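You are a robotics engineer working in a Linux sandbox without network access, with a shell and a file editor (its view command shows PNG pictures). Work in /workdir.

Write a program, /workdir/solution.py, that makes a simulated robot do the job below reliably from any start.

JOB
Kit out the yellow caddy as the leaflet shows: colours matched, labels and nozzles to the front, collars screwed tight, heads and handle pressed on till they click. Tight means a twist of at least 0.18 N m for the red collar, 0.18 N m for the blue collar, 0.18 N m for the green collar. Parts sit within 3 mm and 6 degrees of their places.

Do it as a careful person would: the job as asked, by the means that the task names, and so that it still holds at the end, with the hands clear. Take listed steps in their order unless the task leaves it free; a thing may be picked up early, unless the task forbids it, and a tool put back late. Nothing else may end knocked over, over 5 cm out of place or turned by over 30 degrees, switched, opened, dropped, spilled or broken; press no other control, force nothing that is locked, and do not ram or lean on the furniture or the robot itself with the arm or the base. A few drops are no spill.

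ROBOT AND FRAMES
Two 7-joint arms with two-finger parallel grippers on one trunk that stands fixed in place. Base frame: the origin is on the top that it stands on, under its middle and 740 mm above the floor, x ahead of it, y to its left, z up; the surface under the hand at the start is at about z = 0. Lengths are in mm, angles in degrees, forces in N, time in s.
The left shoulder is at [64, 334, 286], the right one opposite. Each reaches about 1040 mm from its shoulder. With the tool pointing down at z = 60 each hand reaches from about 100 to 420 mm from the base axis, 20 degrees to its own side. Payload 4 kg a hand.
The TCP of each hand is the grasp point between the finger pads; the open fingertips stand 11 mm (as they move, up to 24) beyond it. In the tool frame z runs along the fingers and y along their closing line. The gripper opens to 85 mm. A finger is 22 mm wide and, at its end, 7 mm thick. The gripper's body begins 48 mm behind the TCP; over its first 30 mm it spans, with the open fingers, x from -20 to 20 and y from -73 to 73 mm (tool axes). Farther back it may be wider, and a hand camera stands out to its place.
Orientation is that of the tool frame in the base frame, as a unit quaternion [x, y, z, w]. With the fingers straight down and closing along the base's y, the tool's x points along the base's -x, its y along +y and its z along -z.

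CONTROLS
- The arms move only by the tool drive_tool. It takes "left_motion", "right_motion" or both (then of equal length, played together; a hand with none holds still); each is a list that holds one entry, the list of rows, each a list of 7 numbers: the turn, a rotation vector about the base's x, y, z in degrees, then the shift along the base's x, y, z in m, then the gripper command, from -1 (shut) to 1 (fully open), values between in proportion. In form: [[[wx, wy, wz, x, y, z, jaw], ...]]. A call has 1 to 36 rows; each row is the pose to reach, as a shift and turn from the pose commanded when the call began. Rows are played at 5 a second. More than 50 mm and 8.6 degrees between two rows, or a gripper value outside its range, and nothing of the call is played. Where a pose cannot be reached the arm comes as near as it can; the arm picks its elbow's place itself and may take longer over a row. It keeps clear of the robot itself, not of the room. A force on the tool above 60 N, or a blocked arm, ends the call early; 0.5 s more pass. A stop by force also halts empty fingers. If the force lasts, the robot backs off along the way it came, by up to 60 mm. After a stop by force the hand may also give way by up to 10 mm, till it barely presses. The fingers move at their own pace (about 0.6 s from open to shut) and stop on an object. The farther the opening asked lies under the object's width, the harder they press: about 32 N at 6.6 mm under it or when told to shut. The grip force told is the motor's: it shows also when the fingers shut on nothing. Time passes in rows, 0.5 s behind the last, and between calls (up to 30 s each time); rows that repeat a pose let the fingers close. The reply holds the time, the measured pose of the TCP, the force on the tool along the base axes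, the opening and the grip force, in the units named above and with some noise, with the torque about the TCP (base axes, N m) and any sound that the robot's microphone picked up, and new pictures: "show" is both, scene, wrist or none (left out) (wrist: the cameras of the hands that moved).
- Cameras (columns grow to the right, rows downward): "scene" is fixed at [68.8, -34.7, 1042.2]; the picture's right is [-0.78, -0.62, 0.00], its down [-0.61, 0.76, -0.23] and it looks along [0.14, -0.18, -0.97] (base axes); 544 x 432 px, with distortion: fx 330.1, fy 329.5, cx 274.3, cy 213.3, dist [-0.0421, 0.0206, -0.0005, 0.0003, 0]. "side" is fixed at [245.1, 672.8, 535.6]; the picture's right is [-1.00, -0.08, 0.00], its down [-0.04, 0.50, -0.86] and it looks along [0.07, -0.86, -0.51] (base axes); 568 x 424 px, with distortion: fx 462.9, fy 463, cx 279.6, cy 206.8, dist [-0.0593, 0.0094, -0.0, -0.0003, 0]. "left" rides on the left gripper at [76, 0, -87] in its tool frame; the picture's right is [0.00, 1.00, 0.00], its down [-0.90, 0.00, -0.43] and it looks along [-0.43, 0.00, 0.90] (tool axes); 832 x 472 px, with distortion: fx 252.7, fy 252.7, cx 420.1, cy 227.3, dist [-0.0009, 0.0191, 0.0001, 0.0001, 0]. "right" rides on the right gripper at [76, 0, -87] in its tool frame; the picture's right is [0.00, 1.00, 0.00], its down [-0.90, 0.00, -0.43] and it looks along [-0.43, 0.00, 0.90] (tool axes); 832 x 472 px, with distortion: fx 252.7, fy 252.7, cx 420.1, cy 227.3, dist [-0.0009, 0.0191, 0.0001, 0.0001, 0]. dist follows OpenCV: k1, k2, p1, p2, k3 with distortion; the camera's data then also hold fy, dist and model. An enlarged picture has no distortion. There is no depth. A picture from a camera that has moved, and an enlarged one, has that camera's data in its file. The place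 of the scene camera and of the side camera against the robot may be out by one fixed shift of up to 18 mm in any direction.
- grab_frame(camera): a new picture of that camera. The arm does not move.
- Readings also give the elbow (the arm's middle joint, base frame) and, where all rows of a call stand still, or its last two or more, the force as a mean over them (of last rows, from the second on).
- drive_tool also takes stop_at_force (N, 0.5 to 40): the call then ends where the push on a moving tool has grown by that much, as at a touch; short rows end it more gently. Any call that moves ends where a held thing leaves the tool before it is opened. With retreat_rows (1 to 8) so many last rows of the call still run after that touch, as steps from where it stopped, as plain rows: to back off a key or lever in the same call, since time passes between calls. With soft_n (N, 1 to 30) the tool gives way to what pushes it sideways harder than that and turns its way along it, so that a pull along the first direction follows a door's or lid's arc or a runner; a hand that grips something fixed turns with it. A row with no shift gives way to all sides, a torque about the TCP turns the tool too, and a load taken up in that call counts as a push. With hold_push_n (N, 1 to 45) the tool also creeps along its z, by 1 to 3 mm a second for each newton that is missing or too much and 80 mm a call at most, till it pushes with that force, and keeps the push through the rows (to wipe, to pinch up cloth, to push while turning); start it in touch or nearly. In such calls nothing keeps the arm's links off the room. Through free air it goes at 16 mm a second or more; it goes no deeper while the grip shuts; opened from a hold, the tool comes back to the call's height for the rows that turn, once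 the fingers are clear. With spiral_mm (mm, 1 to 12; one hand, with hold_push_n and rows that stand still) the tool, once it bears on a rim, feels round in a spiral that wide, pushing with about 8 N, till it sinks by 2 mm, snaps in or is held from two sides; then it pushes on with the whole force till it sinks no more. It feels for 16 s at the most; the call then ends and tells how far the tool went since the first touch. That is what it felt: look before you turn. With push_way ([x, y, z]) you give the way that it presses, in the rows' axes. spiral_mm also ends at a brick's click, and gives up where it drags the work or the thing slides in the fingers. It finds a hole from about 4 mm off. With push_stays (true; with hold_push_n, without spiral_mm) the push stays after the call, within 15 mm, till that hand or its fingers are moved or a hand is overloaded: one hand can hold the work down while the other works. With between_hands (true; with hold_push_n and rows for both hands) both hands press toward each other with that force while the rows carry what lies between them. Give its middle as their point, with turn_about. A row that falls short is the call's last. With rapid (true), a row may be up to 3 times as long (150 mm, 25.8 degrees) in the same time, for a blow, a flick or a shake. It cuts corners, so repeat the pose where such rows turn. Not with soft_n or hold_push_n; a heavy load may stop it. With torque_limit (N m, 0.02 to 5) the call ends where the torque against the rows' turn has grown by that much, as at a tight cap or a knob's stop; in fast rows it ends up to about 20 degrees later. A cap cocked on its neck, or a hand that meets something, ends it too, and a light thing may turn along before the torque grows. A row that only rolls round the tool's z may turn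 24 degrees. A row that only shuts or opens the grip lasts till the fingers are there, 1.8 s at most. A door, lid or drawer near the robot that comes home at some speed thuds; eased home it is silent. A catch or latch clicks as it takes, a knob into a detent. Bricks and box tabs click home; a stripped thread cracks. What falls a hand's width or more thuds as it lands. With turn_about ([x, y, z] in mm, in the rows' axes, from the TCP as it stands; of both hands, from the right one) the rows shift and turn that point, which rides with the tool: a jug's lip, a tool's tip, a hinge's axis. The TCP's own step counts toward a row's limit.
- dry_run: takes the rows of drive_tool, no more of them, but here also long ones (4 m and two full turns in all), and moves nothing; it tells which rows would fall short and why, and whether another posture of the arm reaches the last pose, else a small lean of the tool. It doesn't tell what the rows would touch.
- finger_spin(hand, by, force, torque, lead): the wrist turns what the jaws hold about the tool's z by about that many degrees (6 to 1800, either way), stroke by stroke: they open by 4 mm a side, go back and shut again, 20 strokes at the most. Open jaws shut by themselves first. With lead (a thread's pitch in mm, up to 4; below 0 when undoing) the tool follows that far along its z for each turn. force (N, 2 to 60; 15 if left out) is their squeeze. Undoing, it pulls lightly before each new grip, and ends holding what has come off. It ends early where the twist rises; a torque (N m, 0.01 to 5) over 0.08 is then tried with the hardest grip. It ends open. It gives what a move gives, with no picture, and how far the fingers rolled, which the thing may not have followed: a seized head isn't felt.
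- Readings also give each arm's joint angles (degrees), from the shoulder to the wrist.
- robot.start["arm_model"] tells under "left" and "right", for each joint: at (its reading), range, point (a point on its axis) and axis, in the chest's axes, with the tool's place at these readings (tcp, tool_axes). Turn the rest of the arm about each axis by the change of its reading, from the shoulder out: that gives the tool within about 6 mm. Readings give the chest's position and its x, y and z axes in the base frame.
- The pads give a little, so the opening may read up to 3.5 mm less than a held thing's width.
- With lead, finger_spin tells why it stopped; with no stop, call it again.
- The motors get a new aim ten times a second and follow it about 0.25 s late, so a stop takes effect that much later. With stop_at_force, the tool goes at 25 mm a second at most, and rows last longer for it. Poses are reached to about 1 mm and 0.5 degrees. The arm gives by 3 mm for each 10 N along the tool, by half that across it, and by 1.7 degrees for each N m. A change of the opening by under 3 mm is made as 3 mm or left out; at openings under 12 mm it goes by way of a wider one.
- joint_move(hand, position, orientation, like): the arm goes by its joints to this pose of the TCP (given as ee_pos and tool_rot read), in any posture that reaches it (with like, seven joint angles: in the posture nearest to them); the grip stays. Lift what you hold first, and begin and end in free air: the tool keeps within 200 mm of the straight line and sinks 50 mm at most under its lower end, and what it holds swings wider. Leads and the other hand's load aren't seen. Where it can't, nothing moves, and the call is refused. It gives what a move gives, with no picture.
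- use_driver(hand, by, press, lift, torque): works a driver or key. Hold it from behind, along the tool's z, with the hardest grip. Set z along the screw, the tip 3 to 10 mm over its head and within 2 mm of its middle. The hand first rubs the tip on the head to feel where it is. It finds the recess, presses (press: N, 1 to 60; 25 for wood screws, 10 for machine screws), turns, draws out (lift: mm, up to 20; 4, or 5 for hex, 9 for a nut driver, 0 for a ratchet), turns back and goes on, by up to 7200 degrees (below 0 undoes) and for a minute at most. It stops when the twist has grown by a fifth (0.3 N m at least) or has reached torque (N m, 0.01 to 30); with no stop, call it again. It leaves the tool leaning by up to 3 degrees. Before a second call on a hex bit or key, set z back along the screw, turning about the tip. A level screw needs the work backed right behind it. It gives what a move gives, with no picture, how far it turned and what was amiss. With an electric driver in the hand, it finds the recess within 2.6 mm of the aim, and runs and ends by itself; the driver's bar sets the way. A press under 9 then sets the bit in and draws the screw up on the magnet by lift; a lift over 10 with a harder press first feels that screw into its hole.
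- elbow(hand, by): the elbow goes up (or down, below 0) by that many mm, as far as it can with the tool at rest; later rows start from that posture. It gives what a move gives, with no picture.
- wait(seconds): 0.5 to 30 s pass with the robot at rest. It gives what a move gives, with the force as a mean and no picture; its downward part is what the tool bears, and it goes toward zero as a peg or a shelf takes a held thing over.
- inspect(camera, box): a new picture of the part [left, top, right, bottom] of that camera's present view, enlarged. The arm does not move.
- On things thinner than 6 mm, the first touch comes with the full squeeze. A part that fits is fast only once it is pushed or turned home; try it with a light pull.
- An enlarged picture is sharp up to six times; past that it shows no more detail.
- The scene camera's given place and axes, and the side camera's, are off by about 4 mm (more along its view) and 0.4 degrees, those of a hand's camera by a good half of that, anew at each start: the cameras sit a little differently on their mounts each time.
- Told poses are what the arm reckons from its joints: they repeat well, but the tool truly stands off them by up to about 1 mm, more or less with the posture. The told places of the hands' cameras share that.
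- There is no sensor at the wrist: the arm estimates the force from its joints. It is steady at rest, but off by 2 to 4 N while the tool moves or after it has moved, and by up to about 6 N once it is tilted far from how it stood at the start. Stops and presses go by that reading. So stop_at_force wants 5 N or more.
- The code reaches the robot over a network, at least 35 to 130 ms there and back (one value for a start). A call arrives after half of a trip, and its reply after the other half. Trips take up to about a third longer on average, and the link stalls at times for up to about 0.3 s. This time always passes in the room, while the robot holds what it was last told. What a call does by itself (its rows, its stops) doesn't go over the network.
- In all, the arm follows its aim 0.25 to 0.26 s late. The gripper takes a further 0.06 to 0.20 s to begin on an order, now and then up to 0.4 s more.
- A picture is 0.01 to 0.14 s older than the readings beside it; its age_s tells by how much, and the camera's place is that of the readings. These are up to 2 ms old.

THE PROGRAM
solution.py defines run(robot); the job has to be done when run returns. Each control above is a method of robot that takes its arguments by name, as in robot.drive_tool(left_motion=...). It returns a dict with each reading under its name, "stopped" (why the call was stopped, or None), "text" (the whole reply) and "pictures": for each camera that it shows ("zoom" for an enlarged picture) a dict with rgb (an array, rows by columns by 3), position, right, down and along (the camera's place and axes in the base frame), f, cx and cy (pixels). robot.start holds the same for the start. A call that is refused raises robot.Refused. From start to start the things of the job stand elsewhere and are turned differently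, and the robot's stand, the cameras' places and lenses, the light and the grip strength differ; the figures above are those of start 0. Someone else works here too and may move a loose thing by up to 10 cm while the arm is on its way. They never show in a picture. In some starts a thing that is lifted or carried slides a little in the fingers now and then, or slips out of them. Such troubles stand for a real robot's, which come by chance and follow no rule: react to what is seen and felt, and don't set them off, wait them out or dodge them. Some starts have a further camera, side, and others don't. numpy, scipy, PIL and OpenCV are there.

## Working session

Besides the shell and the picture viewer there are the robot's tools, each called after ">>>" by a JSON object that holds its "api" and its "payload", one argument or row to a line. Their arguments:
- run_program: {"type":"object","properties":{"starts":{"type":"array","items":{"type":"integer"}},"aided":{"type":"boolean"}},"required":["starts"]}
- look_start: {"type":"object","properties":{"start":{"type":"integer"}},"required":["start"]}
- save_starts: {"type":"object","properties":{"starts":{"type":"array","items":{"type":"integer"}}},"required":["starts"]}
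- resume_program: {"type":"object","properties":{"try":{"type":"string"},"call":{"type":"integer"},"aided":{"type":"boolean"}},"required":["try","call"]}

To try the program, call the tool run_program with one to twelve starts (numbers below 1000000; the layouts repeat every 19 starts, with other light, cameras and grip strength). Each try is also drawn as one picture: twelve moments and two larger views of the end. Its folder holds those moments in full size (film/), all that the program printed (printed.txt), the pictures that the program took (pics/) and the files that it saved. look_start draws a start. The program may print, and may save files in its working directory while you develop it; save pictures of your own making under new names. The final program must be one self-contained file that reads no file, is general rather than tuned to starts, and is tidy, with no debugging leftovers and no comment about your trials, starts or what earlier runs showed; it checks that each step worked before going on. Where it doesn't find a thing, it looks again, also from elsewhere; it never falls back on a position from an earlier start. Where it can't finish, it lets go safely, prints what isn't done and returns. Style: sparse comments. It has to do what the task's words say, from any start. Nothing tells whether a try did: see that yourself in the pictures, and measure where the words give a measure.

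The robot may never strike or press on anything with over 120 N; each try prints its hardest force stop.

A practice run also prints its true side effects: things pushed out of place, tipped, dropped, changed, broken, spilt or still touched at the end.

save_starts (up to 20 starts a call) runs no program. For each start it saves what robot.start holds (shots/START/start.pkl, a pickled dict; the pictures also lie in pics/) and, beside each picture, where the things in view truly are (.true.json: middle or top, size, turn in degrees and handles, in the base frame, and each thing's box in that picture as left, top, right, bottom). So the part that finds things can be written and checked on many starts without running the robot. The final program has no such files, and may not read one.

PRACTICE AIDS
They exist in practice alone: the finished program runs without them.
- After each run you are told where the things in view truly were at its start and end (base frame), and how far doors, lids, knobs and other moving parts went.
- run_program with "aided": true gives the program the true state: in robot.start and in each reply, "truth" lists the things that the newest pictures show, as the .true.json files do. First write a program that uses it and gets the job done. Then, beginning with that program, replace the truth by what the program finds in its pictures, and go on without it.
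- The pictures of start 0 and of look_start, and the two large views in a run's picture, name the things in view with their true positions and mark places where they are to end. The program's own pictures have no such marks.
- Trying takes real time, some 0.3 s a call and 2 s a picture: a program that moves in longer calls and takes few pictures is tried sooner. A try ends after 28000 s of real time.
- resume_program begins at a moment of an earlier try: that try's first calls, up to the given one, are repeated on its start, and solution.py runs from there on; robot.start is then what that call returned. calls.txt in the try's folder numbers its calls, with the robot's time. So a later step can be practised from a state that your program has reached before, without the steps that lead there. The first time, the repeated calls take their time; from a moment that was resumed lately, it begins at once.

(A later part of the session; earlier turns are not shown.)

```bash
cd /workdir && cat src/40_hand.py src/45_plan.py
```

```text
# ---------------------------------------------------------------- the hands

class Hand:
    def __init__(self, robot, side):
        self.robot, self.side = robot, side
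        chest = shift(*robot.start["chest position"])
        self.linkage = Linkage(robot.start["arm_model"][side], chest)
        self.held = self.hold = None
        self.read(robot.start)
        self.jaw = min(self.width, WIDEST)
        self.picture = robot.start["pictures"].get(side) or robot.grab_frame(camera=side)["pictures"][side]
        self.lens = inverse(self.pose) @ camera_pose(self.picture)
        self.mount, self.cast = np.eye(4), colour_cast(self.picture["rgb"])
        self.home = pointing_down(370, self.linkage.shoulder[1], 420, 0, -10)

    def read(self, reply):
        self.pose = shift(*reply[f"{self.side}_ee_pos"])
        self.pose[:3, :3] = Rotation.from_quat(reply[f"{self.side}_tool_rot"]).as_matrix()
        self.width, self.joints, self.elbow, self.force = (
            np.array(reply[f"{self.side}_{name}"], float) for name in ("width", "joint angles", "elbow", "force"))
        if self.held and self.width < 5:
            thing, self.held = self.held, None
            thing.lose(self.pose[:3, 3])
            raise Trouble(f"the {thing.name} slipped out")
        if self.held:
            self.held.pose = self.pose @ self.hold
        return reply

    def play(self, poses, start=None, **options):
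        steps = [difference(self.pose if start is None else start, pose) for pose in poses]
        rows = [[*step[3:].tolist(), *(step[:3] / 1000).tolist(), float(2 * self.jaw / WIDEST - 1)] for step in steps]
        return self.read(self.robot.drive_tool(**{f"{self.side}_motion": [rows]}, **options))

    def follow(self, poses):
        """Goes through poses in free air."""
        start = self.pose
        for part in np.array_split(np.array(poses), 1 + (len(poses) - 1) // 22):
            reply = self.play(part, start)
            start = part[-1]
            if reply["stopped"] or max(gap(self.pose, start)) > 8:
                raise Trouble(f"the {self.side} hand fell short ({reply['stopped']})")

    def settle(self, goal, within=0.5):
        for _ in range(3):
            distance, angle = gap(self.pose, goal)
            if distance < within and angle < 0.6 * within:
                break
            self.play(line(self.pose, goal, 10))

    def feel(self, goal, force, pace=5.0):
        """Goes slowly toward goal. Tells whether it touched something."""
        return bool(self.play(line(self.pose, goal, max(pace, gap(self.pose, goal)[0] / 35)), stop_at_force=force)["stopped"])

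    def swing(self, goal):
        self.read(self.robot.joint_move(
            hand=self.side, position=goal[:3, 3].tolist(), like=self.linkage.joints(goal[None])[0].tolist(),
            orientation=Rotation.from_matrix(goal[:3, :3]).as_quat().tolist()))

    def grip(self, width):
        self.jaw = min(width, WIDEST)
        if abs(self.jaw - self.width) > 2:
            self.play([self.pose])

    def enlarge(self, left, top, width):
        height, full = self.picture["rgb"].shape[:2]
        size = np.round(np.array([full, height]) * np.clip(width / full, 1 / 6, 1))
        corner = np.clip(np.round([left, top]), 0, [full, height] - size)
        box = np.r_[corner, corner + size].astype(int).tolist()
        picture = self.robot.inspect(camera=self.side, box=box)["pictures"]["zoom"]
        return View(picture, camera_pose(picture) @ inverse(self.lens), self.width, self.mount, self.cast)

    def snap(self, point, radius):
        """A picture of what lies within radius of a point."""
        x, y, z = apply(inverse(self.pose @ self.lens), point)
        scale = self.picture["f"] / max(z, 50)
        return self.enlarge(self.picture["cx"] + scale * (x - 1.76 * radius), self.picture["cy"] + scale * (y - radius),
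                            scale * 3.52 * radius)

    def panorama(self):
        full = self.picture["rgb"].shape[1]
        return [self.enlarge(left * full, top * full, 0.53 * full) for left, top in ((0, 0), (0.47, 0), (0.235, 0.24))]


# ---------------------------------------------------------------- planning

HOVER, SKY = 70.0, 320.0


def distances(points, solids, overhangs=True):
    """From points to the nearest of some rounded boxes; without overhangs, the boxes reach down to the ground."""
    nearest = np.full(points.shape[:-1], np.inf, np.float32)
    for x, y, z0, z1, hx, hy, r in solids:
        u, v = np.abs(points[..., 0] - x) - hx + r, np.abs(points[..., 1] - y) - hy + r
        flat = np.hypot(np.maximum(u, 0), np.maximum(v, 0)) + np.minimum(np.maximum(u, v), 0) - r
        tall = np.maximum(points[..., 2] - z1, z0 - points[..., 2]) if overhangs else points[..., 2] - z1
        nearest = np.minimum(nearest, np.hypot(np.maximum(flat, 0), np.maximum(tall, 0)) + np.minimum(np.maximum(flat, tall), 0))
    return nearest


def tightness(clearance, margin):
    return 30 * ramp(clearance, margin, 0) ** 2 + (clearance < 1) * (NEVER - 100 * np.minimum(clearance, 1))


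@functools.cache
def grasps(kind):
    """The ways to take a part: tool poses in its frame, its widths there, the openings to come with, costs."""
    found = []
    for point, axis, width, depths, cost in kind.grips:
        square = np.eye(4)
        down = -EZ if abs(axis[2]) < 0.5 else EX
        square[:3, :3] = np.c_[np.cross(axis, down), axis, down]
        for rank, depth in enumerate(depths):
            poses = np.array([shift(*point) @ turn(axis, tilt) @ square @ turn(EZ, side) @ shift(z=depth - fingertip(width))
                              for tilt in np.arange(0, 360, 7.5) for side in (0, 180)])
            for spare, extra in ((16, 0), (8, 25)):
                opening = min(width + spare, WIDEST)
                balls = np.vstack([gripper_balls(width)[24:], *(gripper_balls(opening) - [0, 0, z, 0] for z in (0, 12, 25, 40))])
                clearance = (distances(apply_each(poses, balls[:, :3]), kind.solids) - balls[:, 3]).min(1)
                found += [(pose, width, opening, cost + extra + 12 * rank + tightness(room, 3.5))
                          for pose, room in zip(poses, clearance) if room >= 1]
    return tuple(map(np.array, zip(*found)))


def likenesses(kind, pose):
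    """The poses that put a part in the same place, as far as the job is concerned."""
    if kind.round and lean(pose[:3, 2]) > 2:
        pose = pose @ turn(EZ, heading(pose[2]) + 90)
    count = 1 if kind is BOTTLE else kind.turns
    return np.array([pose @ turn(EZ, 360 * k / count) for k in range(count)])


def limb(start, end, radius):
    pose = shift(*start)
    pose[:3, :3] = Rotation.align_vectors([end - start], [EZ])[0].as_matrix()
    return pose, [(0, 0, -radius, np.linalg.norm(end - start) + radius, radius, radius, radius)]


class Bench:
    """Finds room for the hands among the known things."""

    def __init__(self, hands, things):
        self.hands, self.things = hands, things
        self.ground = np.array([hand.linkage.shoulder[:2] + corner for hand in hands for corner in ((-150, -70), (-150, 70))])
        self.sides = np.array([hand.pose[1, 3] + side for hand in hands for side in (-75, 75)])
        self.fence = np.array([[0.0, 0.0, 0.0]])

    def others(self, *things):
        return [thing for thing in self.things if thing.pose is not None and thing not in things]

    def widen(self):
        """The ground among the job's things is known to be free; what lies beyond is kept at a distance."""
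        self.ground = np.vstack([self.ground, *(apply(thing.pose, thing.kind.hull)[:, :2] for thing in self.others())])
        self.fence = ConvexHull(self.ground).equations

    def crowding(self, poses, balls, margin, skip=()):
        """The cost of these balls' nearness to the table, the things and the unknown, at each pose."""
        points, radii = apply_each(poses, balls[:, :3]).astype(np.float32), balls[:, 3]
        cost = tightness((points[..., 2] - radii).min(1), margin)
        low, high = (points - radii[:, None]).min(1) - margin, (points + radii[:, None]).max(1) + margin
        for thing in self.others(*skip):
            corners = apply(thing.pose, thing.kind.mesh.corners)
            near = (low < corners.max(0)).all(1) & (high > corners.min(0))[:, :2].all(1)
            if near.any():
                away = distances(apply(inverse(thing.pose), points[near]), thing.kind.solids, lean(thing.pose[:3, 2]) > 10)
                cost[near] += tightness((away - radii).min(1), margin)
        beyond = (points[..., :2] @ self.fence[:, :2].T + self.fence[:, 2]).max(2)
        sunk = (np.minimum(1.3 * beyond, 270) + 1.6 * radii - points[..., 2]) * (beyond > 0)
        sides = np.r_[self.sides, self.ground[:, 1]]
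        wide = np.maximum(sides.min() - low[:, 1], high[:, 1] - sides.max()) - margin
        return cost + (np.maximum(sunk.max(1), 0) / 8) ** 2 + (np.maximum(wide - 20, 0) / 8) ** 2

    def awkwardness(self, hand, poses, parked=True):
        """The cost of the arm's strain and of the hand's nearness to the rest of the robot, at each pose."""
        other = self.hands[hand is self.hands[0]]
        tool = other.home if parked else other.pose
        parts = [(np.eye(4), [(0, 0, 0, 135, 68, 68, 68), (-25, 0, 0, 900, 60, 50, 40),
                              *((*each.linkage.shoulder[:2], 0, 350, 62, 62, 62) for each in self.hands)]),
                 (tool, [(0, 0, -370, -90, 65, 65, 65), (0, 0, -100, 35, 35, 85, 10), (60, 0, -185, -65, 55, 62, 20)])]
        if not parked:
            parts += [limb(other.linkage.shoulder, other.elbow, 65), limb(other.elbow, apply(tool, -310 * EZ), 60)]
        balls = gripper_balls(WIDEST)[24:]
        points = apply_each(poses, balls[:, :3])
        cost = hand.linkage.strain(hand.linkage.joints(poses))
        for pose, solids in parts:
            cost += tightness((distances(apply(inverse(pose), points), solids) - balls[:, 3]).min(1), 30)
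        return cost

    def tool_costs(self, hand, thing, pose, local, openings, wanted=True):
        """The costs and the tool poses of some grasps of a thing, for each likeness of its pose."""
        tools = likenesses(thing.kind, pose)[:, None] @ local
        tilt = lean(-tools[..., :3, 2])
        cost = (tilt / 8) ** 2 + tilt / 3 + 400 * tools[..., 2, 1] ** 2
        cost += NEVER * ((tilt > 80) | (np.abs(tools[..., 2, 1]) > 0.36) | np.logical_not(wanted))
        lift = shift(z=max(190 - apply(pose, thing.kind.hull)[:, 2].min(), 50))
        for above, back in ((np.eye(4), 0), (lift, 0), (np.eye(4), HOVER)):
            live = cost < NEVER
            if live.any():
                poses = above @ tools[live] @ shift(z=-back)
                cost[live] += self.awkwardness(hand, poses) + np.abs(hand.linkage.joints(poses) - hand.joints)[:, 6] / 90
        for opening in np.unique(openings):
            balls = np.vstack([gripper_balls(opening), gripper_balls(opening - 8)[:24], gripper_balls(opening) - [0, 0, 30, 0],
                               gripper_balls(WIDEST) - [0, 0, HOVER, 0]])
            live = (cost < NEVER) & (openings == opening)
            if live.any():
                cost[live] += self.crowding(tools[live], balls, 7, [thing])
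        return cost, tools

    def grasp_costs(self, hand, thing, pose, wanted=True):
        local, _, openings, _ = grasps(thing.kind)
        cost, tools = self.tool_costs(hand, thing, pose, local, openings, wanted)
        best = cost.argmin(0), np.arange(len(local))
        return cost[best], tools[best]

    def landing(self, hand, goal):
        """The cost of putting what the hand holds at goal, and the turn about goal's z that suits best."""
        cost, tools = self.tool_costs(hand, hand.held, goal, inverse(hand.hold)[None], np.array([min(hand.width + 8, WIDEST)]))
        return cost.min(), inverse(goal) @ tools[cost.argmin(), 0] @ hand.hold

    def transfer(self, thing, goal, shunned):
        """The best hand, grasp and tool pose to bring a thing to goal, or to a stop from which it can get there."""
        base = grasps(thing.kind)[3]
        picks = {hand: self.grasp_costs(hand, thing, thing.pose) for hand in self.hands}
        for hand, tool in shunned:
            picks[hand][0][np.abs(picks[hand][1] - tool)[:, :3, :3].max((1, 2)) < 0.15] += 60
        ends = {hand: self.grasp_costs(hand, thing, goal)[0] for hand in self.hands}

        def cheapest(puts, extra, stop):
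            return min(((cost.min() + extra, hand, cost.argmin(), picks[hand][1][cost.argmin()], stop)
                        for hand in self.hands for cost in [base + picks[hand][0] + puts[hand]]), key=lambda plan: plan[0])

        plans = [cheapest(ends, 0, None)]
        if plans[0][0] > 400:
            for stop in self.stops(thing):
                costs = {hand: self.grasp_costs(hand, thing, stop, np.minimum(picks[hand][0], ends[hand]) < NEVER)[0]
                         for hand in self.hands}
                plans.append(cheapest(costs, 50 + min((base + costs[hand] + ends[hand]).min() for hand in self.hands), stop))
        cost, *plan = min(plans, key=lambda plan: plan[0])
        if cost >= NEVER:
            raise Trouble(f"there is no room to take the {thing.name}")
        return plan

    def stops(self, thing, count=3):
        """Poses in which a thing could be set down on the freest parts of the table."""
        spots = np.array([(x, y, 0.0) for x in range(140, 460, 20) for y in range(-500, 501, 20)])
        room = 25 - (spots[:, :2] @ self.fence[:, :2].T + self.fence[:, 2]).max(1)
        for other in self.others(thing):
            room = np.minimum(room, distances(apply(inverse(other.pose), spots), other.kind.solids))
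        for base in (np.zeros(3), *(hand.linkage.shoulder for hand in self.hands)):
            room = np.minimum(room, np.linalg.norm((spots - base)[:, :2], axis=1) - 110)
        for _ in range(count):
            spot = spots[room.argmax()]
            room[np.linalg.norm(spots - spot, axis=1) < 100] = -np.inf
            for rest in thing.kind.rests[thing.kind.steady]:
                for yaw in range(0, 360, 360 if thing.kind.round and abs(rest[2, 2]) > 0.99 else 30):
                    pose = upright(*spot, yaw) @ shift(*-apply(rest, thing.kind.mesh.middle)[:2]) @ rest
                    hull = apply(pose, thing.kind.hull)
                    if all(distances(apply(inverse(o.pose), hull), o.kind.solids).min() > 12 for o in self.others(thing)):
                        yield pose

    def route(self, hand, goal):
        """The cost and the poses of the best way across from above the hand to above goal."""
        start, centre = hand.pose, hand.linkage.shoulder[:2] @ [1, 1j]
        balls = gripper_balls(hand.width)
        if hand.held:
            hull = apply(hand.hold, hand.held.kind.hull)
            balls = np.vstack([balls, np.c_[hull, np.full(len(hull), 3)]])
        part = np.linspace(0, 1, 25)
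        change = Rotation.from_matrix(goal[:3, :3] @ start[:3, :3].T)
        twist = wrap(2 * heading(change.as_quat()[:1:-1]))
        tipping = Rotation.from_rotvec(np.outer(part, (Rotation.from_euler("z", -twist, degrees=True) * change).as_rotvec()))
        a, b = (pose[:2, 3] @ [1, 1j] - centre for pose in (start, goal))
        tracks = a + part * (b - a), (abs(a) + part * (abs(b) - abs(a))) * np.exp(1j * (np.angle(a) + part * np.angle(b / a)))
        hang = [pose[2, 3] - (apply(pose, balls[:, :3])[:, 2] - balls[:, 3]).min() for pose in (start, goal)]
        routes = []
        for yaw, track, level in itertools.product((twist, twist - np.copysign(360, twist)), tracks, (0, 120, 170, 200, 225, 250, 285)):
            poses = np.array([turn(EZ, yaw * t) for t in part])
            poses[:, :3, :3] = poses[:, :3, :3] @ tipping.as_matrix() @ start[:3, :3]
            heights = np.maximum([start[2, 3], goal[2, 3]], np.add(hang, level))
            poses[:, :3, 3] = np.c_[(track + centre).real, (track + centre).imag, np.linspace(*heights, len(part))]
            rolls = np.r_[hand.joints[6], hand.linkage.joints(poses)[:, 6]]
            if np.abs(np.diff(rolls)).max() < 200:
                cost = self.awkwardness(hand, poses[1:], False).max() + 3 * self.crowding(poses, balls, 40, [hand.held]).max()
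                routes.append((cost + heights.sum() / 100 + abs(yaw) / 20, poses))
        return min(routes, key=lambda route: route[0], default=(np.inf, None))

    def viewpoint(self, point, bearing):
        """A hand and a pose from which it sees a point from about that side."""
        tries = list(itertools.product((200, 140), (0, -25, 25, -50, 50, -90, 90), (0, -70, 70, -100, 100), (0, -15, 15)))
        poses = np.array([shift(*point[:2]) @ turn(EZ, bearing + aside) @ shift(away)
                          @ pointing_down(0, 0, SKY, yaw, tilt) @ shift(-LENS[0, 3]) for away, aside, yaw, tilt in tries])
        cost = np.array([(200 - away) / 3 + (aside / 8) ** 2 + abs(tilt) for away, aside, _, tilt in tries])
        cost += self.crowding(poses, gripper_balls(WIDEST), 40)
        costs = np.array([cost + self.awkwardness(hand, poses) + NEVER * bool(self.hands[hand is self.hands[0]].held)
                          + np.abs(hand.linkage.joints(poses) - hand.joints)[:, 6] / 15
                          + np.linalg.norm(poses[:, :3, 3] - hand.pose[:3, 3], axis=1) / 40 for hand in self.hands])
        which, best = np.unravel_index(costs.argmin(), costs.shape)
        if costs[which, best] >= NEVER:
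            raise Trouble("no hand can look there")
        return self.hands[which], poses[best]
```

```bash
cd /workdir && cat src/50_look.py src/55_job.py
```

```text
# ---------------------------------------------------------------- moving about and looking

SURE = 0.33
BENCH_LOW, BENCH_HIGH = np.array([-50, -750]), np.array([700, 750])


def raised(pose, height):
    return shift(z=max(height - pose[2, 3], 0)) @ pose


class Lookout:
    """Moves the hands about and keeps track of where the things are."""

    def __init__(self, robot):
        self.robot = robot
        self.hands = self.left, self.right = Hand(robot, "left"), Hand(robot, "right")
        self.caddy, self.rack = Thing("caddy", CADDY, "yellow"), Thing("parts tray", RACK, "dark")
        self.parts = []
        for name, kind, z in (("bottle", BOTTLE, 0), ("dip tube", TUBE, 140), ("collar", COLLAR, 124), ("head", HEAD, 145.5)):
            self.parts += [Thing(f"{colour} {name}", kind, "white" if kind is TUBE else colour,
                                 seat=shift(k * PITCH, FRONT_ROW, FLOOR + z), base=base)
                           for k, colour, base in zip((-1, 0, 1), COLOURS, self.parts[-3:] or [self.caddy] * 3)]
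        for name, kind, colour, k in (("brush", BRUSH, "orange", -1), ("pumice block", PUMICE, "speckled", 1),
                                      ("handle", HANDLE, "dark", 0)):
            self.parts.append(Thing(name, kind, colour, seat=shift(k * PITCH, BACK_ROW, FLOOR), base=self.caddy))
        self.bench = Bench(self.hands, [self.caddy, self.rack, *self.parts])
        self.labelled = set()

    def of(self, *kinds):
        return [thing for kind in kinds for thing in self.bench.things if thing.kind is kind]

    def goal(self, thing):
        return self.caddy.pose @ thing.seat

    def cross(self, hand, goal):
        """Up, across and down to goal; by the joints where the arm needs a new posture."""
        cost, poses = self.bench.route(hand, goal)
        twisted = abs(hand.joints[2]) > 25 and gap(hand.pose, goal)[0] > 150
        if not hand.held and (cost >= NEVER or twisted):
            hand.follow(line(hand.pose, raised(hand.pose, SKY), 35))
            hand.swing(raised(goal, SKY))
            if goal[2, 3] < SKY:
                hand.follow(line(hand.pose, goal, 20))
        elif cost >= NEVER:
            raise Trouble(f"there is no way to carry the {hand.held.name}")
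        else:
            length, angle = np.sum([gap(a, b) for a, b in zip(poses, poses[1:])], axis=0)
            marks = np.linspace(0, len(poses) - 1.001, int(max(length / 35, angle / 7.5)) + 2)
            across = [nudged(poses[int(m)], m % 1 * difference(poses[int(m)], poses[int(m) + 1])) for m in marks]
            hand.follow([*line(hand.pose, poses[0], 25), *across, poses[-1], *line(poses[-1], goal, 20)])

    def travel(self, hand, goal):
        other = self.hands[hand is self.left]
        if max(gap(other.pose, other.home)) > 15:
            self.cross(other, other.home)
        if max(gap(hand.pose, goal)) > 12:
            self.cross(hand, goal)
        else:
            hand.settle(goal, 1.5)

    def survey(self):
        """Looks over the bench with both hands, finds the things and works out how the cameras sit."""
        views = {hand: hand.panorama() for hand in self.hands}
        for hand, pose in ((self.left, pointing_down(400, 40, 420, 180)), (self.right, pointing_down(340, -280, 400, 90)),
                           (self.right, self.right.home), (self.left, pointing_down(220, 100, 400, -140, -10)),
                           (self.left, pointing_down(400, 0, 420, 0, -12)), (self.left, self.left.home)):
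            hand.follow(line(hand.pose, raised(hand.pose, 350), 35))
            hand.swing(pose)
            views[hand] += hand.panorama()
        both = views[self.left] + views[self.right]
        for kinds in ((), (CADDY,), (HEAD, RACK, COLLAR, BOTTLE, BRUSH, PUMICE, TUBE, HANDLE)):
            for thing in self.of(*kinds):
                self.spot(thing, both)
            level = [thing for thing in self.bench.others() if lean(thing.pose[:3, 2]) < 0.1]
            self.left.mount, self.right.mount = calibrate(list(views.values()), level)
        self.spread()
        for thing in self.of(CADDY, RACK):
            self.find(thing)

    def spread(self):
        self.bench.widen()
        side = np.clip(self.bench.ground[:, 1].max() + 20, self.left.linkage.shoulder[1], 540)
        self.left.home = pointing_down(340, side, 420, 0, -10)

    def spot(self, thing, views, near=None):
        """Searches pictures for a thing. Tells whether it was found."""
        others = self.bench.others(thing, *(part for part in self.parts if part.aboard and thing is self.caddy))
        guesses = []
        if thing is self.rack:
            guesses = [upright(*head.pose[:2, 3], 0, heading(head.pose[:, 0])) @ shift(k * RACK_PITCH, 20)
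                       for head in others if head.kind is HEAD for k in (-1, 0, 1)]
        elif self.rack.pose is not None:
            guesses = [self.rack.pose @ shift(*place, RACK_TOP) @ thing.kind.rests[0] for place in HOLDERS.get(thing.kind, ())]
            guesses = [pose for pose in guesses if all(gap(pose, other.pose)[0] > 15 for other in others)]
        score, match = best_match(thing, guesses, views, others)
        if score < 1.3 * SURE:
            low, high = (BENCH_LOW, BENCH_HIGH) if near is None else (near[:2] - 300, near[:2] + 300)
            score, match = max((score, match), search(thing, views, others, low, high), key=lambda pair: pair[0])
        if score < SURE:
            return False
        self.note(thing, match.pose)
        self.read_label(thing, views)
        return True

    def note(self, thing, pose):
        if thing.pose is None or max(gap(thing.pose, pose)) > 15:
            self.labelled.discard(thing)
        if thing is self.caddy and thing.pose is not None:
            for part in self.parts:
                if part.aboard:
                    part.pose = pose @ inverse(thing.pose) @ part.pose
        thing.pose = pose

    def confirm(self, thing, views, play=SLIDING):
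        """Tells whether a thing is about where it was, and notes just where."""
        others = self.bench.others(thing)
        match = fitted(thing, views, others, play, widths=(3, 1.5, 0.8, 0.5))
        if support(match, views, others) < SURE:
            return False
        self.note(thing, match.pose)
        return True

    def look(self, point, bearing, radius=None):
        hand, pose = self.bench.viewpoint(point, bearing)
        self.travel(hand, pose)
        if not hand.held:
            hand.grip(WIDEST)
        return [hand.snap(point, radius)] if radius else hand.panorama()

    def find(self, thing, again=False):
        """Looks for a thing round where it was last seen, then all over the bench."""
        if thing.pose is not None and not again:
            return
        near = thing.last_seen if thing.pose is None else thing.middle
        places = [np.array([x, y, 0]) for y in (0, -300, 300) for x in (170, 380)]
        for place in places if near is None else [near, *sorted(places, key=lambda p: np.linalg.norm(p - near))]:
            views = []
            for bearing in (60, -60, 180):
                try:
                    views += self.look(place, bearing)
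                except Trouble:
                    continue
                if len(views) > 3 and self.spot(thing, views, place):
                    return self.spread()
        raise Trouble(f"the {thing.name} is nowhere to be seen")

    def read_label(self, bottle, views):
        """Turns a bottle's pose so that its label is on -y. Gives the bearing of the side seen least."""
        if bottle.kind is not BOTTLE:
            return None
        sides = [bottle.moved(bottle.pose @ turn(EZ, yaw)) for yaw in (0, 90, 180, 270)]
        coloured, seen = np.transpose([tint(side, views, self.bench.others(bottle), LABEL) for side in sides])
        share = coloured / (seen + 0.1)
        if share.max() > max(0.3, 2.5 * np.sort(share)[-2]):
            bottle.pose = sides[share.argmax()].pose
            self.labelled.add(bottle)
        return heading(-sides[(seen - 3 * coloured).argmin()].pose[:, 1])

    def find_label(self, bottle):
        views = []
        for _ in range(6):
            bearing = self.read_label(bottle, views)
            if bearing is None or bottle in self.labelled:
                return
            views += self.look(bottle.middle, bearing + 30 * (len(views) < 2), 110)
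            if not self.confirm(bottle, views[-1:]):
                bottle.lose()
                raise Trouble(f"the {bottle.name} is no longer where it was")
        raise Trouble(f"the label of the {bottle.name} is not to be seen")

    def glance(self, hand, point):
        """Checks on the loose things round a point. Tells whether one has been moved."""
        views, moved = [hand.snap(point, 200)], False
        for thing in self.bench.others(self.rack, hand.held):
            others = self.bench.others(thing)
            if thing.aboard or views[0].shows(apply(thing.pose, thing.kind.hull), others).mean() < 0.5:
                continue
            if support(fitted(thing, views[:1], others, SLIDING / 4, widths=(2, 1)), views[:1], others) < 0.75 * SURE:
                views[1:] = views[1:] or hand.panorama()
                before = thing.moved(thing.pose), thing in self.labelled
                if self.spot(thing, views, thing.middle) and np.linalg.norm(thing.middle - before[0].middle) > 8:
                    moved = True
                else:
                    self.note(thing, before[0].pose)
                    self.labelled |= {thing} if before[1] else set()
        return moved


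# ---------------------------------------------------------------- the job

# Heights above its seat at which a part meets what takes it, and at which it rests before it is made fast.
ENTRY = {BOTTLE: (32, 0), TUBE: (128, 0), COLLAR: (46, 8), HEAD: (25, 16), BRUSH: (34, 0), PUMICE: (34, 0), HANDLE: (45, 10)}
TWIST = 0.3
IN_HAND = np.array([4, 0.5, 4, 0.3, 6, 0.3])


class Job(Lookout):

    def height(self, thing):
        return thing.pose[2, 3] - self.goal(thing)[2, 3]

    def take(self, thing):
        """Grasps a thing. Gives the hand, and where to set the thing down if it needs another grasp."""
        shunned = []
        for _ in range(6):
            self.find(thing)
            self.find_label(thing)
            hand, number, tool, stop = self.bench.transfer(thing, self.goal(thing), shunned)
            _, width, opening, _ = (column[number] for column in grasps(thing.kind))
            planned, hover = thing.pose, tool @ shift(z=-HOVER)
            if gap(hand.pose, hover)[0] > 80:
                self.travel(hand, raised(hover, 280))
                hand.grip(WIDEST)
                if self.glance(hand, thing.middle):
                    continue
            self.travel(hand, hover)
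            hand.grip(WIDEST)
            if not self.confirm(thing, [hand.snap(apply(tool, 25 * EZ), 50 + min(thing.kind.mesh.radius, 80) / 2)]):
                thing.lose()
                continue
            if max(gap(planned, thing.pose)) > 5:
                continue
            tool = thing.pose @ inverse(planned) @ tool
            hand.grip(opening)
            hand.settle(tool @ shift(z=-HOVER), 1.5)
            if not hand.feel(tool, 12) and gap(hand.pose, tool)[0] < 4:
                hand.settle(tool, 0.8)
                hand.grip(0)
                if abs(hand.width - width) < 2.5 + width / 20:
                    hand.held, hand.hold = thing, self.centred(hand, thing, tool)
                    return hand, stop
                hand.grip(opening)
            shunned.append((hand, tool))
            self.back_off(hand)
        raise Trouble(f"the {thing.name} could not be taken")

    @staticmethod
    def centred(hand, thing, tool):
        """Where a thing lies in the tool's frame once the jaws have squared it up."""
        hold = inverse(tool) @ thing.pose
        return nudged(np.eye(4), difference(np.eye(4), inverse(hand.pose) @ tool) * [1, 0, 1, 0, 1, 0]) @ hold

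    def back_off(self, hand):
        hand.follow(line(hand.pose, hand.pose @ shift(z=-HOVER), 12))

    def let_go(self, hand):
        thing, hand.held = hand.held, None
        hand.grip(hand.width + 12)
        self.back_off(hand)
        return thing

    def check_hold(self, hand, view):
        """Sees how the thing lies in the fingers now."""
        thing = hand.held

        def tried(slide, tilt):
            guess = thing.moved(view.tool @ shift(z=slide) @ turn(EY, tilt) @ hand.hold)
            match = fitted(guess, [view], [], IN_HAND, view.tool @ shift(z=10), (2.5, 1.5, 0.8, 0.4))
            return support(match, [view], []) * (0.9 if slide or tilt else 1), match

        score, match = max((tried(*slip) for slip in itertools.product((0, 6, 14), (0, -10, 10, -22, 22))), key=lambda pair: pair[0])
        if score > 0.6 * SURE:
            hand.hold = inverse(view.tool) @ match.pose
            thing.pose = match.pose

    def line_up(self, hand, place, height):
        """Brings the held thing over its place in the caddy, or over another place. Gives the tool's pose there."""
        thing = hand.held
        for _ in range(4):
            goal = self.goal(thing) if place is None else place
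            cost, spin = self.bench.landing(hand, goal)
            if cost >= NEVER + 300:
                raise Trouble(f"the {thing.name} lies badly in the fingers")
            self.travel(hand, shift(z=height) @ goal @ spin @ inverse(hand.hold))
            views = [hand.snap(apply(hand.pose, 35 * EZ), 55)]
            self.check_hold(hand, views[0])
            if place is None:
                views.append(hand.snap(goal[:3, 3] * [1, 1, 0], 130))
                if not self.confirm(self.caddy, views):
                    self.find(self.caddy, again=True)
                    continue
                goal = self.goal(thing)
                if thing.base is not self.caddy and self.confirm(thing.base, views, SLIDING / 10):
                    goal[:2, 3] = thing.base.pose[:2, 3]
            tool = goal @ spin @ inverse(hand.hold)
            if max(gap(hand.pose, shift(z=height) @ tool)) < 5:
                return tool
        raise Trouble(f"the {thing.name} could not be lined up")

    def lower(self, hand, place=None):
        """Lowers the held thing till it rests in its place in the caddy, or at another place."""
        thing = hand.held
        mouth, loose = ENTRY[thing.kind] if place is None else (ENTRY[thing.kind][0] * (place[2, 2] > 0.9), 0)
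        for attempt in range(3):
            tool = self.line_up(hand, place, mouth + 28)
            hand.settle(shift(z=mouth + 7) @ tool)
            hand.feel(shift(z=loose - 4) @ tool, 7)
            if hand.pose[2, 3] > tool[2, 3] + loose + 3 and attempt:
                hand.play([hand.pose] * 2, hold_push_n=8, spiral_mm=4, push_way=[0, 0, -1])
                hand.feel(shift(z=tool[2, 3] + loose - 4 - hand.pose[2, 3]) @ hand.pose, 7)
            if hand.pose[2, 3] < tool[2, 3] + loose + (3 if place is None else 10):
                thing.aboard = place is None
                return
            hand.follow(line(hand.pose, raised(hand.pose, tool[2, 3] + mouth + 28), 10))
        raise Trouble(f"the {thing.name} does not go in")

    def screw(self, hand):
        collar, hand.held = hand.held, None
        for _ in range(2):
            reply = hand.read(self.robot.finger_spin(hand=hand.side, by=1200, force=20, torque=TWIST, lead=4))
            if reply["stopped"]:
                break
        hand.jaw, collar.pose = hand.width, self.goal(collar)
        self.back_off(hand)
        return "torque asked" in (reply["stopped"] or "")

    def press(self, hand):
        for force in (25, 45):
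            reply = hand.play([hand.pose] * 8, hold_push_n=force, push_way=[0, 0, -1])
            clicked = "snap" in reply["text"] or "click" in reply["text"]
            if clicked:
                break
        hand.play(line(hand.pose, shift(z=0.3 * max(hand.force[2] - 3, 0)) @ hand.pose, 3))
        self.let_go(hand)
        return clicked

    def inspect(self, thing, views):
        """Measures how a part sits in the caddy. Tells whether that is good enough."""
        self.confirm(self.caddy, views)
        others, goal = self.bench.others(thing), self.goal(thing)
        play = np.array([0.3, 0.3, 4, 0.3, 0.3, 6])
        matches = [fitted(thing.moved(shift(z=z) @ goal), views, others, play, goal, (2.5, 1.5, 0.8, 0.5))
                   for z in {0, 5, ENTRY[thing.kind][1]}]
        scores = [support(match, views, others) for match in matches]
        if max(scores) < 0.8 * SURE:
            thing.lose()
            return False
        thing.pose, thing.aboard = matches[np.argmax(scores)].pose, True
        distance, angle = gap(thing.pose, goal)
        return distance < 3 and angle < 5

    def install(self, thing):
        hand, stop = self.take(thing)
        self.origin = thing.pose
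        if thing.aboard and thing.kind in (COLLAR, HEAD, HANDLE):
            goal = shift(z=self.height(thing)) @ self.goal(thing)
            hand.settle(min(likenesses(thing.kind, goal), key=lambda pose: gap(pose, thing.pose)[1]) @ inverse(hand.hold), 1.5)
        else:
            thing.aboard = False
            hand.follow(line(hand.pose, shift(z=ENTRY[thing.kind][0] + 20) @ hand.pose, 12))
            self.lower(hand, stop)
        if not thing.aboard or (thing.kind is COLLAR and lean(-hand.pose[:3, 2]) > 2.5):
            self.let_go(hand)
            return
        fast = self.screw(hand) if thing.kind is COLLAR else self.press(hand) if thing.kind in (HEAD, HANDLE) else self.let_go(hand)
        hand.grip(WIDEST)
        views = [hand.snap(apply(hand.pose, (HOVER + 30) * EZ), radius) for radius in (60, 130)]
        thing.done = self.inspect(thing, views) and bool(fast)

    def recover(self):
        """Puts down what a hand still holds and gets the hands clear."""
        for hand in self.hands:
            try:
                if hand.held and not hand.held.aboard:
                    places = [self.origin, *self.bench.stops(hand.held)]
                    self.lower(hand, min(places, key=lambda place: self.bench.landing(hand, place)[0]))
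                if hand.held:
                    self.let_go(hand)
                if hand.pose[2, 3] < SKY - 10:
                    hand.follow(line(hand.pose, raised(hand.pose, SKY), 15))
            except (Trouble, self.robot.Refused) as trouble:
                print(f"While getting clear: {trouble}")

    def work(self):
        self.survey()
        for thing in self.parts:
            for _ in range(8):
                try:
                    self.install(thing)
                except (Trouble, self.robot.Refused) as trouble:
                    print(f"{thing.name}: {trouble}")
                    self.recover()
                if thing.done:
                    break
            else:
                return


def run(robot):
    job = Job(robot)
    job.work()
    for hand in job.hands:
        job.cross(hand, hand.home)
    left = [thing.name for thing in job.parts if not thing.done]
    print("Not done: " + ", ".join(left) if left else "The caddy is kitted out.")
```

```bash
cd /workdir && cat dev/log.py dev/replay.py dev/plantest.py dev/shape.py dev/tru.py tools/lg.sh tools/calls.py tools/mont.py; ls runs; ls runs/011_start6 | head -20; ls runs/011_start6/pics | wc -l; du -sh runs; df -h . | tail -1
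```

```text
# ---- development only
import pickle, time, traceback, builtins
np.set_printoptions(precision=1, suppress=True, linewidth=200)
class Tap:
    def __init__(s, robot, save=True):
        s.r, s.start, s.Refused, s.truth, s.clock, s.n = robot, robot.start, robot.Refused, [], 0, 0
        s.f = open('replies.pkl', 'wb') if save else None
        s.put('start', {}, robot.start)
    def put(s, name, kw, r):
        if s.f:
            if isinstance(r, dict):
                r = {**r, 'pictures': {k: {**p, 'rgb': cv2.imencode('.png', np.ascontiguousarray(p['rgb']))[1]} for k, p in r['pictures'].items()}}
            pickle.dump((name, kw, r), s.f); s.f.flush()
    def __getattr__(s, name):
        def f(**kw):
            s.n += 1
            try: r = getattr(s.r, name)(**kw)
            except s.Refused as e:
                s.put(name, kw, str(e)); LOG('REFUSED', name, str(e)[:300]); raise
            s.put(name, kw, r); s.truth = r.get('truth') or s.truth; s.clock = r.get('clock', s.clock)
            opts = {k: v for k, v in kw.items() if k in ('stop_at_force', 'hold_push_n', 'spiral_mm', 'by', 'torque_limit')}
            if opts or r['stopped'] or 'heard' in r['text']:
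                h = kw.get('hand') or ('left' if 'left_motion' in kw else 'right')
                extra = [l[:260].replace('the force on the tool changed by as much as was asked; the commanded pose now lies on the row\'s line, as far along as the tool got', 'FORCE')
                         for l in r['text'].split('\n') if not l.startswith(("left_", "right_", "chest", "clock")) and "joints allow" not in l]
                LOG('.', name, opts, h, r.get(h + '_ee_pos'), 'F', r.get(h + '_force'), 'w', r.get(h + '_width'), extra)
            return r
        return f
LOGF = None; TAP = None; DEPTH = [0]
def LOG(*a):
    builtins.print('%4d %5.0f' % (TAP.n, TAP.clock), ' ' * DEPTH[0], *a, file=LOGF, flush=True)
def print(*a):
    LOG('!!', *a); builtins.print('%d:' % TAP.n, *(str(x)[:150] for x in a))
WORD = {CADDY: 'cleaning caddy', BOTTLE: 'sprayer bottle', TUBE: 'dip tube', COLLAR: ' collar', HEAD: 'trigger head', BRUSH: 'scrubbing', PUMICE: 'pumice', HANDLE: 'caddy handle'}
def ERR(t):
    if t.pose is None: return 'lost'
    c = t.middle
    T = [x for x in TAP.truth if WORD.get(t.kind, '?') in x['name'] and (t.colour not in COLOURS or x['name'].startswith(t.colour))]
    out = 'at %s yaw %.0f lean %.1f' % (c, heading(t.pose[:, 0]), lean(t.pose[:3, 2]))
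    if not T: return out
    x = min(T, key=lambda x: np.linalg.norm(c - x['centre']))
    return out + ' ERR %s %.1f (tilt %s)' % (c - x['centre'], wrap(heading(t.pose[:, 0]) - x['yaw'], 360 / (1 if t.kind is BOTTLE else t.kind.turns)) * (not t.kind.round), x['tilt'])
def POSE(p): return '(%.0f %.0f %.0f|%.0f %.0f)' % (*p[:3, 3], heading(p[:, 0]), lean(-p[:3, 2]))
LAST = [0]
_support = support
def support(*a):
    LAST.append(_support(*a)); return LAST[-1]
def trace(cls, name, say):
    old = getattr(cls, name)
    def new(self, *a, **k):
        n = len(LAST); t0 = time.process_time(); h = a[0].hold if name == 'check_hold' else None
        DEPTH[0] += 1
        try: r = old(self, *a, **k)
        finally: DEPTH[0] -= 1
        dt = time.process_time() - t0
        LOG(name, say(self, r, *a), *(['sup %.2f' % max(LAST[n:])] if LAST[n:] and name not in ('take', 'install', 'survey') else []),
            *([difference(np.eye(4), shift(z=-10) @ a[0].hold @ inverse(h) @ shift(z=10))] if h is not None else []), *(['cpu %.0f' % dt] if dt > 3 else []))
        return r
    setattr(cls, name, new)
for n in ('spot', 'confirm', 'inspect'): trace(Job, n, lambda s, r, t, *a: f'{t.name} {r} {ERR(t)}')
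trace(Job, 'check_hold', lambda s, r, h, *a: f'{h.held.name} {ERR(h.held)}')
trace(Job, 'glance', lambda s, r, *a: r)
trace(Job, 'survey', lambda s, r: ' '.join(str(difference(np.eye(4), h.mount).round(2).tolist()) for h in s.hands) + str([t.name for t in s.labelled]))
trace(Job, 'take', lambda s, r, t: f'{t.name} w {r[0].width} q {r[0].joints}')
trace(Job, 'install', lambda s, r, t: f'======== {t.name} done={t.done}')
trace(Bench, 'transfer', lambda s, r, t, *a: f'{t.name} {r[0].side} {POSE(r[2])} w {grasps(t.kind)[1][r[1]]}/{grasps(t.kind)[2][r[1]]} c {grasps(t.kind)[3][r[1]]:.0f}' + (' stop ' + POSE(r[3]) if r[3] is not None else ''))
trace(Bench, 'route', lambda s, r, h, g: f'{h.side} {POSE(g)} cost {r[0]:.0f} z {r[1][[0,-1],2,3] if r[1] is not None else 0} q3 {h.joints[2]:.0f}')
trace(Hand, 'swing', lambda s, r, g: f'{s.side} {POSE(g)}')
_run = run
def run(robot, save=True, out='log.txt'):
    global LOGF, TAP
    LOGF = open(out, 'w'); TAP = Tap(robot, save)
    try: _run(TAP)
    except Exception:
        LOG(traceback.format_exc()); raise
    LOG('end cpu', time.process_time())
# replay(run folder, upto, src=None): re-runs the program on logged replies; returns the Job when the log ends or `upto` is reached
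import pickle,sys,os,cv2,numpy as np,gc
class Stop(BaseException): pass
def entries(d):
    f=open(d+'/replies.pkl','rb')
    while True:
        try: n,kw,r=pickle.load(f)
        except EOFError: return
        if isinstance(r,dict):
            for p in r['pictures'].values(): p['rgb']=cv2.imdecode(p['rgb'],1)
        yield n,kw,r
class Fake:
    class Refused(Exception): pass
    def __init__(s,d,upto): s.it=entries(d); s.start=next(s.it)[2]; s.n=0; s.upto=upto
    def __getattr__(s,name):
        def f(**kw):
            s.n+=1
            e=next(s.it,None)
            if s.n>s.upto or e is None: raise Stop
            if e[0]!=name: print('DIVERGED at',s.n,name,e[0]); raise Stop
            if isinstance(e[2],str): raise s.Refused(e[2])
            return e[2]
        return f
def replay(d,upto=10**9,src=None,G=None):
    G=G if G is not None else {}
    p=src or d+'/solution.py'; exec(compile(open(p).read(),p,'exec'),G)
    keep={}; V={}; old=G['Job'].__init__; en=G['Hand'].enlarge; fake=Fake(d,upto)
    def init(s,*a): keep['job']=s; old(s,*a)
    def enl(s,*a):
        v=V[fake.n]=en(s,*a); V.pop(fake.n-1,None) if V.get(fake.n-1) is v else 0
        for k in list(V)[:-30]: del V[k]
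        return v
    G['Job'].__init__=init; G['Hand'].enlarge=enl
    try: G['run'](fake,False,'/tmp/replay.txt')
    except Stop: pass
    return keep['job'],V,G
exec(open('/workdir/dev/shape.py').read())
import sys,time
def POSE(p): return '(%.0f %.0f %.0f|%.0f %.0f)' % (*p[:3, 3], heading(p[:, 0]), lean(-p[:3, 2]))
class R: pass
for s in map(int,sys.argv[1:]):
    r=R(); r.start=pickle.load(open(f'/workdir/shots/{s}/start.pkl','rb')); job=Job(r); T=truethings(s)
    for t in job.bench.things:
        x=[x for x in T if x.kind is t.kind and x.colour==t.colour][0]; T.remove(x); t.pose=x.pose
        if getattr(x,'tilt',0)>20:
            V=[load(f[:-4]) for f in sorted(glob.glob(f'/workdir/runs/009_start{s}/*_[012].pkl') if s else glob.glob('/workdir/runs/005_start0/[TG]?.pkl'))]
            sc,m=search(t,V,[],x.middle[:2]-100,x.middle[:2]+100); t.pose=m.pose; print('  toppled',round(sc,2),m.middle,m.pose[:3,2])
    job.spread(); out=[]; t0=time.time()
    for t in job.parts:
        for h in job.hands: h.pose=h.home; h.joints=h.linkage.joints(h.pose[None])[0]; h.elbow=h.linkage.shoulder+[0,0,420]
        for k in range(2):
            try: h,n,tool,stop=job.bench.transfer(t,job.goal(t),[])
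            except Trouble as e: out.append('!!'+str(e)); break
            c0=job.bench.grasp_costs(h,t,t.pose)[0][n]
            h.held,h.hold,h.width=t,inverse(tool)@t.pose,grasps(t.kind)[1][n]; h.pose=shift(z=ENTRY[t.kind][0]+20)@tool; h.joints=h.linkage.joints(h.pose[None])[0]
            g=job.goal(t) if stop is None else stop
            c,spin=job.bench.landing(h,g); rc,P=job.bench.route(h,shift(z=ENTRY[t.kind][0]+28)@g@spin@inverse(h.hold)); h.held=None; t.pose=g
            if max(c0,c,rc)>60 or lean(-tool[:3,2])>20 or grasps(t.kind)[3][n]>30: out.append(f'{t.name}:{h.side[0]} t{lean(-tool[:3,2]):.0f} g{grasps(t.kind)[3][n]:.0f} {c0:.0f}/{rc:.0f}/{c:.0f}'+(' STOP' if stop is not None else ''))
            if stop is None: break
        t.pose=job.goal(t)
    print(s,'%.0fs'%(time.time()-t0),'; '.join(out),flush=True)
import pickle,glob
for f in sorted(glob.glob('/workdir/src/*.py'))+['/workdir/dev/tru.py']: exec(compile(open(f).read(),f,'exec'))
np.set_printoptions(precision=2,suppress=True,linewidth=150)
def load(path,mount=np.zeros(6)):
    import re
    p=pickle.load(open(path+'.pkl','rb')); s=int(re.search(r'start(\d+)',path).group(1))
    if len(p)>2:
        r=p[2]; h=min(('left','right'),key=lambda h:np.linalg.norm(p[0]['position']-r[h+'_ee_pos'])); w=r[h+'_width']; tool=toolpose(r,h)
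    else:
        h='left'; w=85; tool=shift(*p[0]['position']); tool[:3,:3]=np.transpose([p[0][k] for k in('right','down','along')]); tool=tool@inverse(LENS)
    cast=colour_cast(pickle.load(open(f'/workdir/shots/{s}/start.pkl','rb'))['pictures'][h]['rgb'])
    v=View(p[0],tool,w,nudged(np.eye(4),mount),cast); v.hand=h; v.truth=p[1]; v.name=path.split('/')[-1]; return v
def draw(v,items,g=0.6):
    im=(255*(v.rgb[:,:,::-1]/255.)**g).astype(np.uint8).copy()
    for mesh,pose in items:
        p,w=mesh.edges(apply(inverse(pose),v.eye),max(0.5,4*np.linalg.norm(apply(pose,mesh.middle)-v.eye)/v.f))
        for u in v.project(apply(pose,p)):
            if abs(u).max()<3000: cv2.circle(im,tuple(int(round(a*16)) for a in u),12,(255,0,255),-1,cv2.LINE_AA,4)
    return im
def sheet(ims,cols=2,out='/tmp/a.png',sc=1):
    ims=[cv2.resize(i,(int(832*sc),int(474*sc)),interpolation=cv2.INTER_AREA) for i in ims]
    while len(ims)%cols: ims.append(ims[0]*0)
    cv2.imwrite(out,np.vstack([np.hstack(ims[i:i+cols]) for i in range(0,len(ims),cols)]))
def shapefit(jobs,P,free,mount,fitmount=False,widths=(2,1.5,1,0.7,0.5,0.4,0.3),prior=3.):
    """jobs: list of (views, make(P)->(mesh,pose))"""
    P=dict(P); mount=np.array(mount,float)
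    for wd in widths:
        rows=[]
        for views,make in jobs:
            mesh,pose=make(P); alts=[make({**P,k:P[k]+0.05}) for k in free]
            for v in views:
                v.pose=v.told@nudged(np.eye(4),mount) if not hasattr(v,'fixed') else v.pose
                eye=apply(inverse(pose),v.eye); n,t=mesh.marks(eye,max(0.7,mesh.radius/60))
                pts=lambda m:m.ends[n,0]+t[:,None]*(m.ends[n,1]-m.ends[n,0])
                ok=~mesh.hides(eye,pts(mesh))&v.shows(apply(pose,pts(mesh)))
                if ok.sum()<5: continue
                n,t=n[ok],t[ok]; X=apply(pose,pts(mesh))
                pr=Probes(v,X,unit(mesh.ends[n,1]-mesh.ends[n,0])@pose[:3,:3].T,3*wd)
                J=np.stack([np.einsum('ij,ij->i',apply(po,pts(m))-X,pr.slope)/0.05 for m,po in alts],1)
                Jc=-pr.jacobian(v.pose)*fitmount*(not hasattr(v,'fixed'))
                rows.append((pr,np.c_[J,Jc]))
        d=np.zeros(len(free)+6); L=np.r_[np.full(len(free),1/prior**2),np.full(3,1/4.),np.full(3,1/0.06)]*10
        for it in range(8):
            H=np.diag(L); g=-L*(d+np.r_[np.zeros(len(free)),mount*fitmount]); sc=[]
            for pr,J in rows:
                r,w=pr.pull(J@d,wd); H=H+J.T@(J*w[:,None]); g=g+J.T@(w*r); sc.append((w.mean(),np.sqrt((w*r*r).sum()/w.sum())))
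            d+=np.linalg.solve(H,g)
        for k,x in zip(free,d): P[k]+=x
        mount+=d[-6:]
    print('score',np.array(sc).T,'mount',mount); print({k:round(float(P[k]),2) for k in free})
    return P,mount
def rect(v,pose,xr,yr,s=8,g=0.6,step=10):
    xs=np.arange(xr[0],xr[1],1/s); ys=np.arange(yr[1],yr[0],-1/s); X,Y=np.meshgrid(xs,ys)
    im=sample(v.rgb,v.project(apply(pose,np.dstack([X,Y,0*X]))))[:,:,::-1].astype(float)
    im=(255*np.clip(im/np.percentile(im,99.5),0,1)**g).astype(np.uint8).copy()
    for x in range(-(-xr[0]//step)*step,xr[1],step):
        cv2.putText(im,str(x),(int((x-xr[0])*s)-8,12),0,0.4,(255,0,255),1)
        for y in range(-(-yr[0]//step)*step,yr[1],step):
            cv2.drawMarker(im,(int((x-xr[0])*s),int((yr[1]-y)*s)),(255,0,255),0,5)
            cv2.putText(im,str(y),(0,int((yr[1]-y)*s)+4),0,0.4,(255,0,255),1)
    return im
def row(ims):
    H=max(i.shape[0] for i in ims); return np.hstack([cv2.copyMakeBorder(i,0,H-i.shape[0],0,4,0) for i in ims])
def col(ims):
    W=max(i.shape[1] for i in ims); return np.vstack([cv2.copyMakeBorder(i,0,4,0,W-i.shape[1],0) for i in ims])
def toolpose(r,h):
    T=shift(*r[h+'_ee_pos']); T[:3,:3]=Rotation.from_quat(r[h+'_tool_rot']).as_matrix(); return T
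def truepose(t):
    n=t['name']; c=np.array(t['centre']); z0=t['foot_top_z'][0]
    K={'caddy':CADDY,'bottle':BOTTLE,'tube':TUBE,'collar':COLLAR,'head':HEAD,'brush':BRUSH,'block':PUMICE,'handle':HANDLE}.get(n.split()[-1])
    if K is None or not any(w in n for w in('cleaning','sprayer','dip','collar','trigger','scrub','pumice','caddy handle')): return None
    R=turn(EZ,t['yaw'])
    if K is HEAD and t['tilt']<10: R=R@turn(EX,3.7 if t['tilt']==3 else 0)
    colour={CADDY:'yellow',BRUSH:'orange',PUMICE:'speckled',TUBE:'white',HANDLE:'dark'}.get(K) or n.replace('-',' ').split()[0]
    P=shift(*c)@R@shift(*-K.mesh.middle)
    if t['tilt']==0: P[2,3]=z0-(K.mesh.low[2] if K is not BOTTLE else 0)
    th=Thing(n,K,colour); th.pose=P; th.tilt=t['tilt']; return th
def truethings(s):
    import sys; sys.path.insert(0,'/workdir/tools'); import dump,os; os.chdir('/workdir')
    T=[x for x in map(truepose,dump.truth(s%19)) if x]
    h=[t for t in T if t.kind is HANDLE][0]; r=h.pose@shift(-30,-108,0); r[2,3]=0
    return T+[Thing('rack',RACK,'dark',r)]
#!/bin/sh
# lg.sh run from to [grep -v pattern]
grep -v -E "${4:-route|glance False|confirm caddy True|swing}" /workdir/runs/$1/log.txt | sed 's/  */ /g; s/stopped in row//; s/drive_tool//; s/\[ /[/g; s/(tilt 0) //; s/stop_at_force/feel/' | awk -v a=$2 -v b=$3 '$1>=a && $1<=b' | cut -d' ' -f2,4- | cut -c1-200
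import sys,pickle,numpy as np
from scipy.spatial.transform import Rotation as R
d,a,b=sys.argv[1],int(sys.argv[2]),int(sys.argv[3]); f=open('/workdir/runs/'+d+'/replies.pkl','rb'); word=sys.argv[4:] 
for i in range(b+1):
    n,kw,r=pickle.load(f)
    if i<a: continue
    if isinstance(r,str): print(i,n,kw,r); continue
    tr=[(t['centre'],t['yaw'],t['tilt']) for t in r.get('truth') or [] if any(w in t['name'] for w in word)]
    if n=='inspect':
        if tr: print(i,n,*tr)
        continue
    h=kw.get('hand') or ('left' if 'left_motion' in kw else 'right'); rows=kw.get(h+'_motion',[[]])[0]; M=R.from_quat(r[h+'_tool_rot']).as_matrix()
    print(i,h[0],n[:5],len(rows),(np.array(rows[-1])*[1,1,1,1e3,1e3,1e3,1]).round(1).tolist() if rows else '',[k for k in kw if 'motion' not in k and n=='drive_tool'],'->',r[h+'_ee_pos'],'%.1f %.1f'%(np.degrees(np.arctan2(M[1,0],M[0,0])),np.degrees(np.arccos(-M[2,2]))),'F',r[h+'_force'],'w',r[h+'_width'],(r['stopped'] or '')[:30])
import cv2,numpy as np,sys,os
# mont.py dir cols scale names...
d,cols,sc=sys.argv[1],int(sys.argv[2]),float(sys.argv[3]); ims=[]
g=float(os.environ.get('G',0.6)); fl=int(os.environ.get('FL',1))
for n in sys.argv[4:]:
    im=cv2.imread(os.path.join(d,n if n.endswith('.png') or n.endswith('.jpg') else n+'.png'))
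    if fl: im=im[::-1,::-1]
    im=(255*(im/255.)**g).astype(np.uint8)
    im=cv2.resize(im,None,fx=sc,fy=sc,interpolation=cv2.INTER_AREA)
    cv2.putText(im,os.path.basename(n).split('.')[0],(4,16),0,0.5,(0,255,255),1); ims.append(im)
H=max(i.shape[0] for i in ims);W=max(i.shape[1] for i in ims)
ims=[cv2.copyMakeBorder(i,0,H-i.shape[0],0,W-i.shape[1],0) for i in ims]
while len(ims)%cols: ims.append(ims[0]*0)
cv2.imwrite(os.environ.get('O','/tmp/a.png'),np.vstack([np.hstack(ims[i:i+cols]) for i in range(0,len(ims),cols)]))
002_start0
003_start0
004_start15
005_start0
006_start10
007_start10
008_start10
009_start12
009_start15
009_start16
009_start2
009_start5
009_start8
010_start0
011_start10
011_start17
011_start6
011_start9
calls.txt
film
film.png
log.txt
pics
printed.txt
replies.pkl
solution.py
804
1.5G	runs
/dev/vda        252G  3.0G   79G   4% /
```

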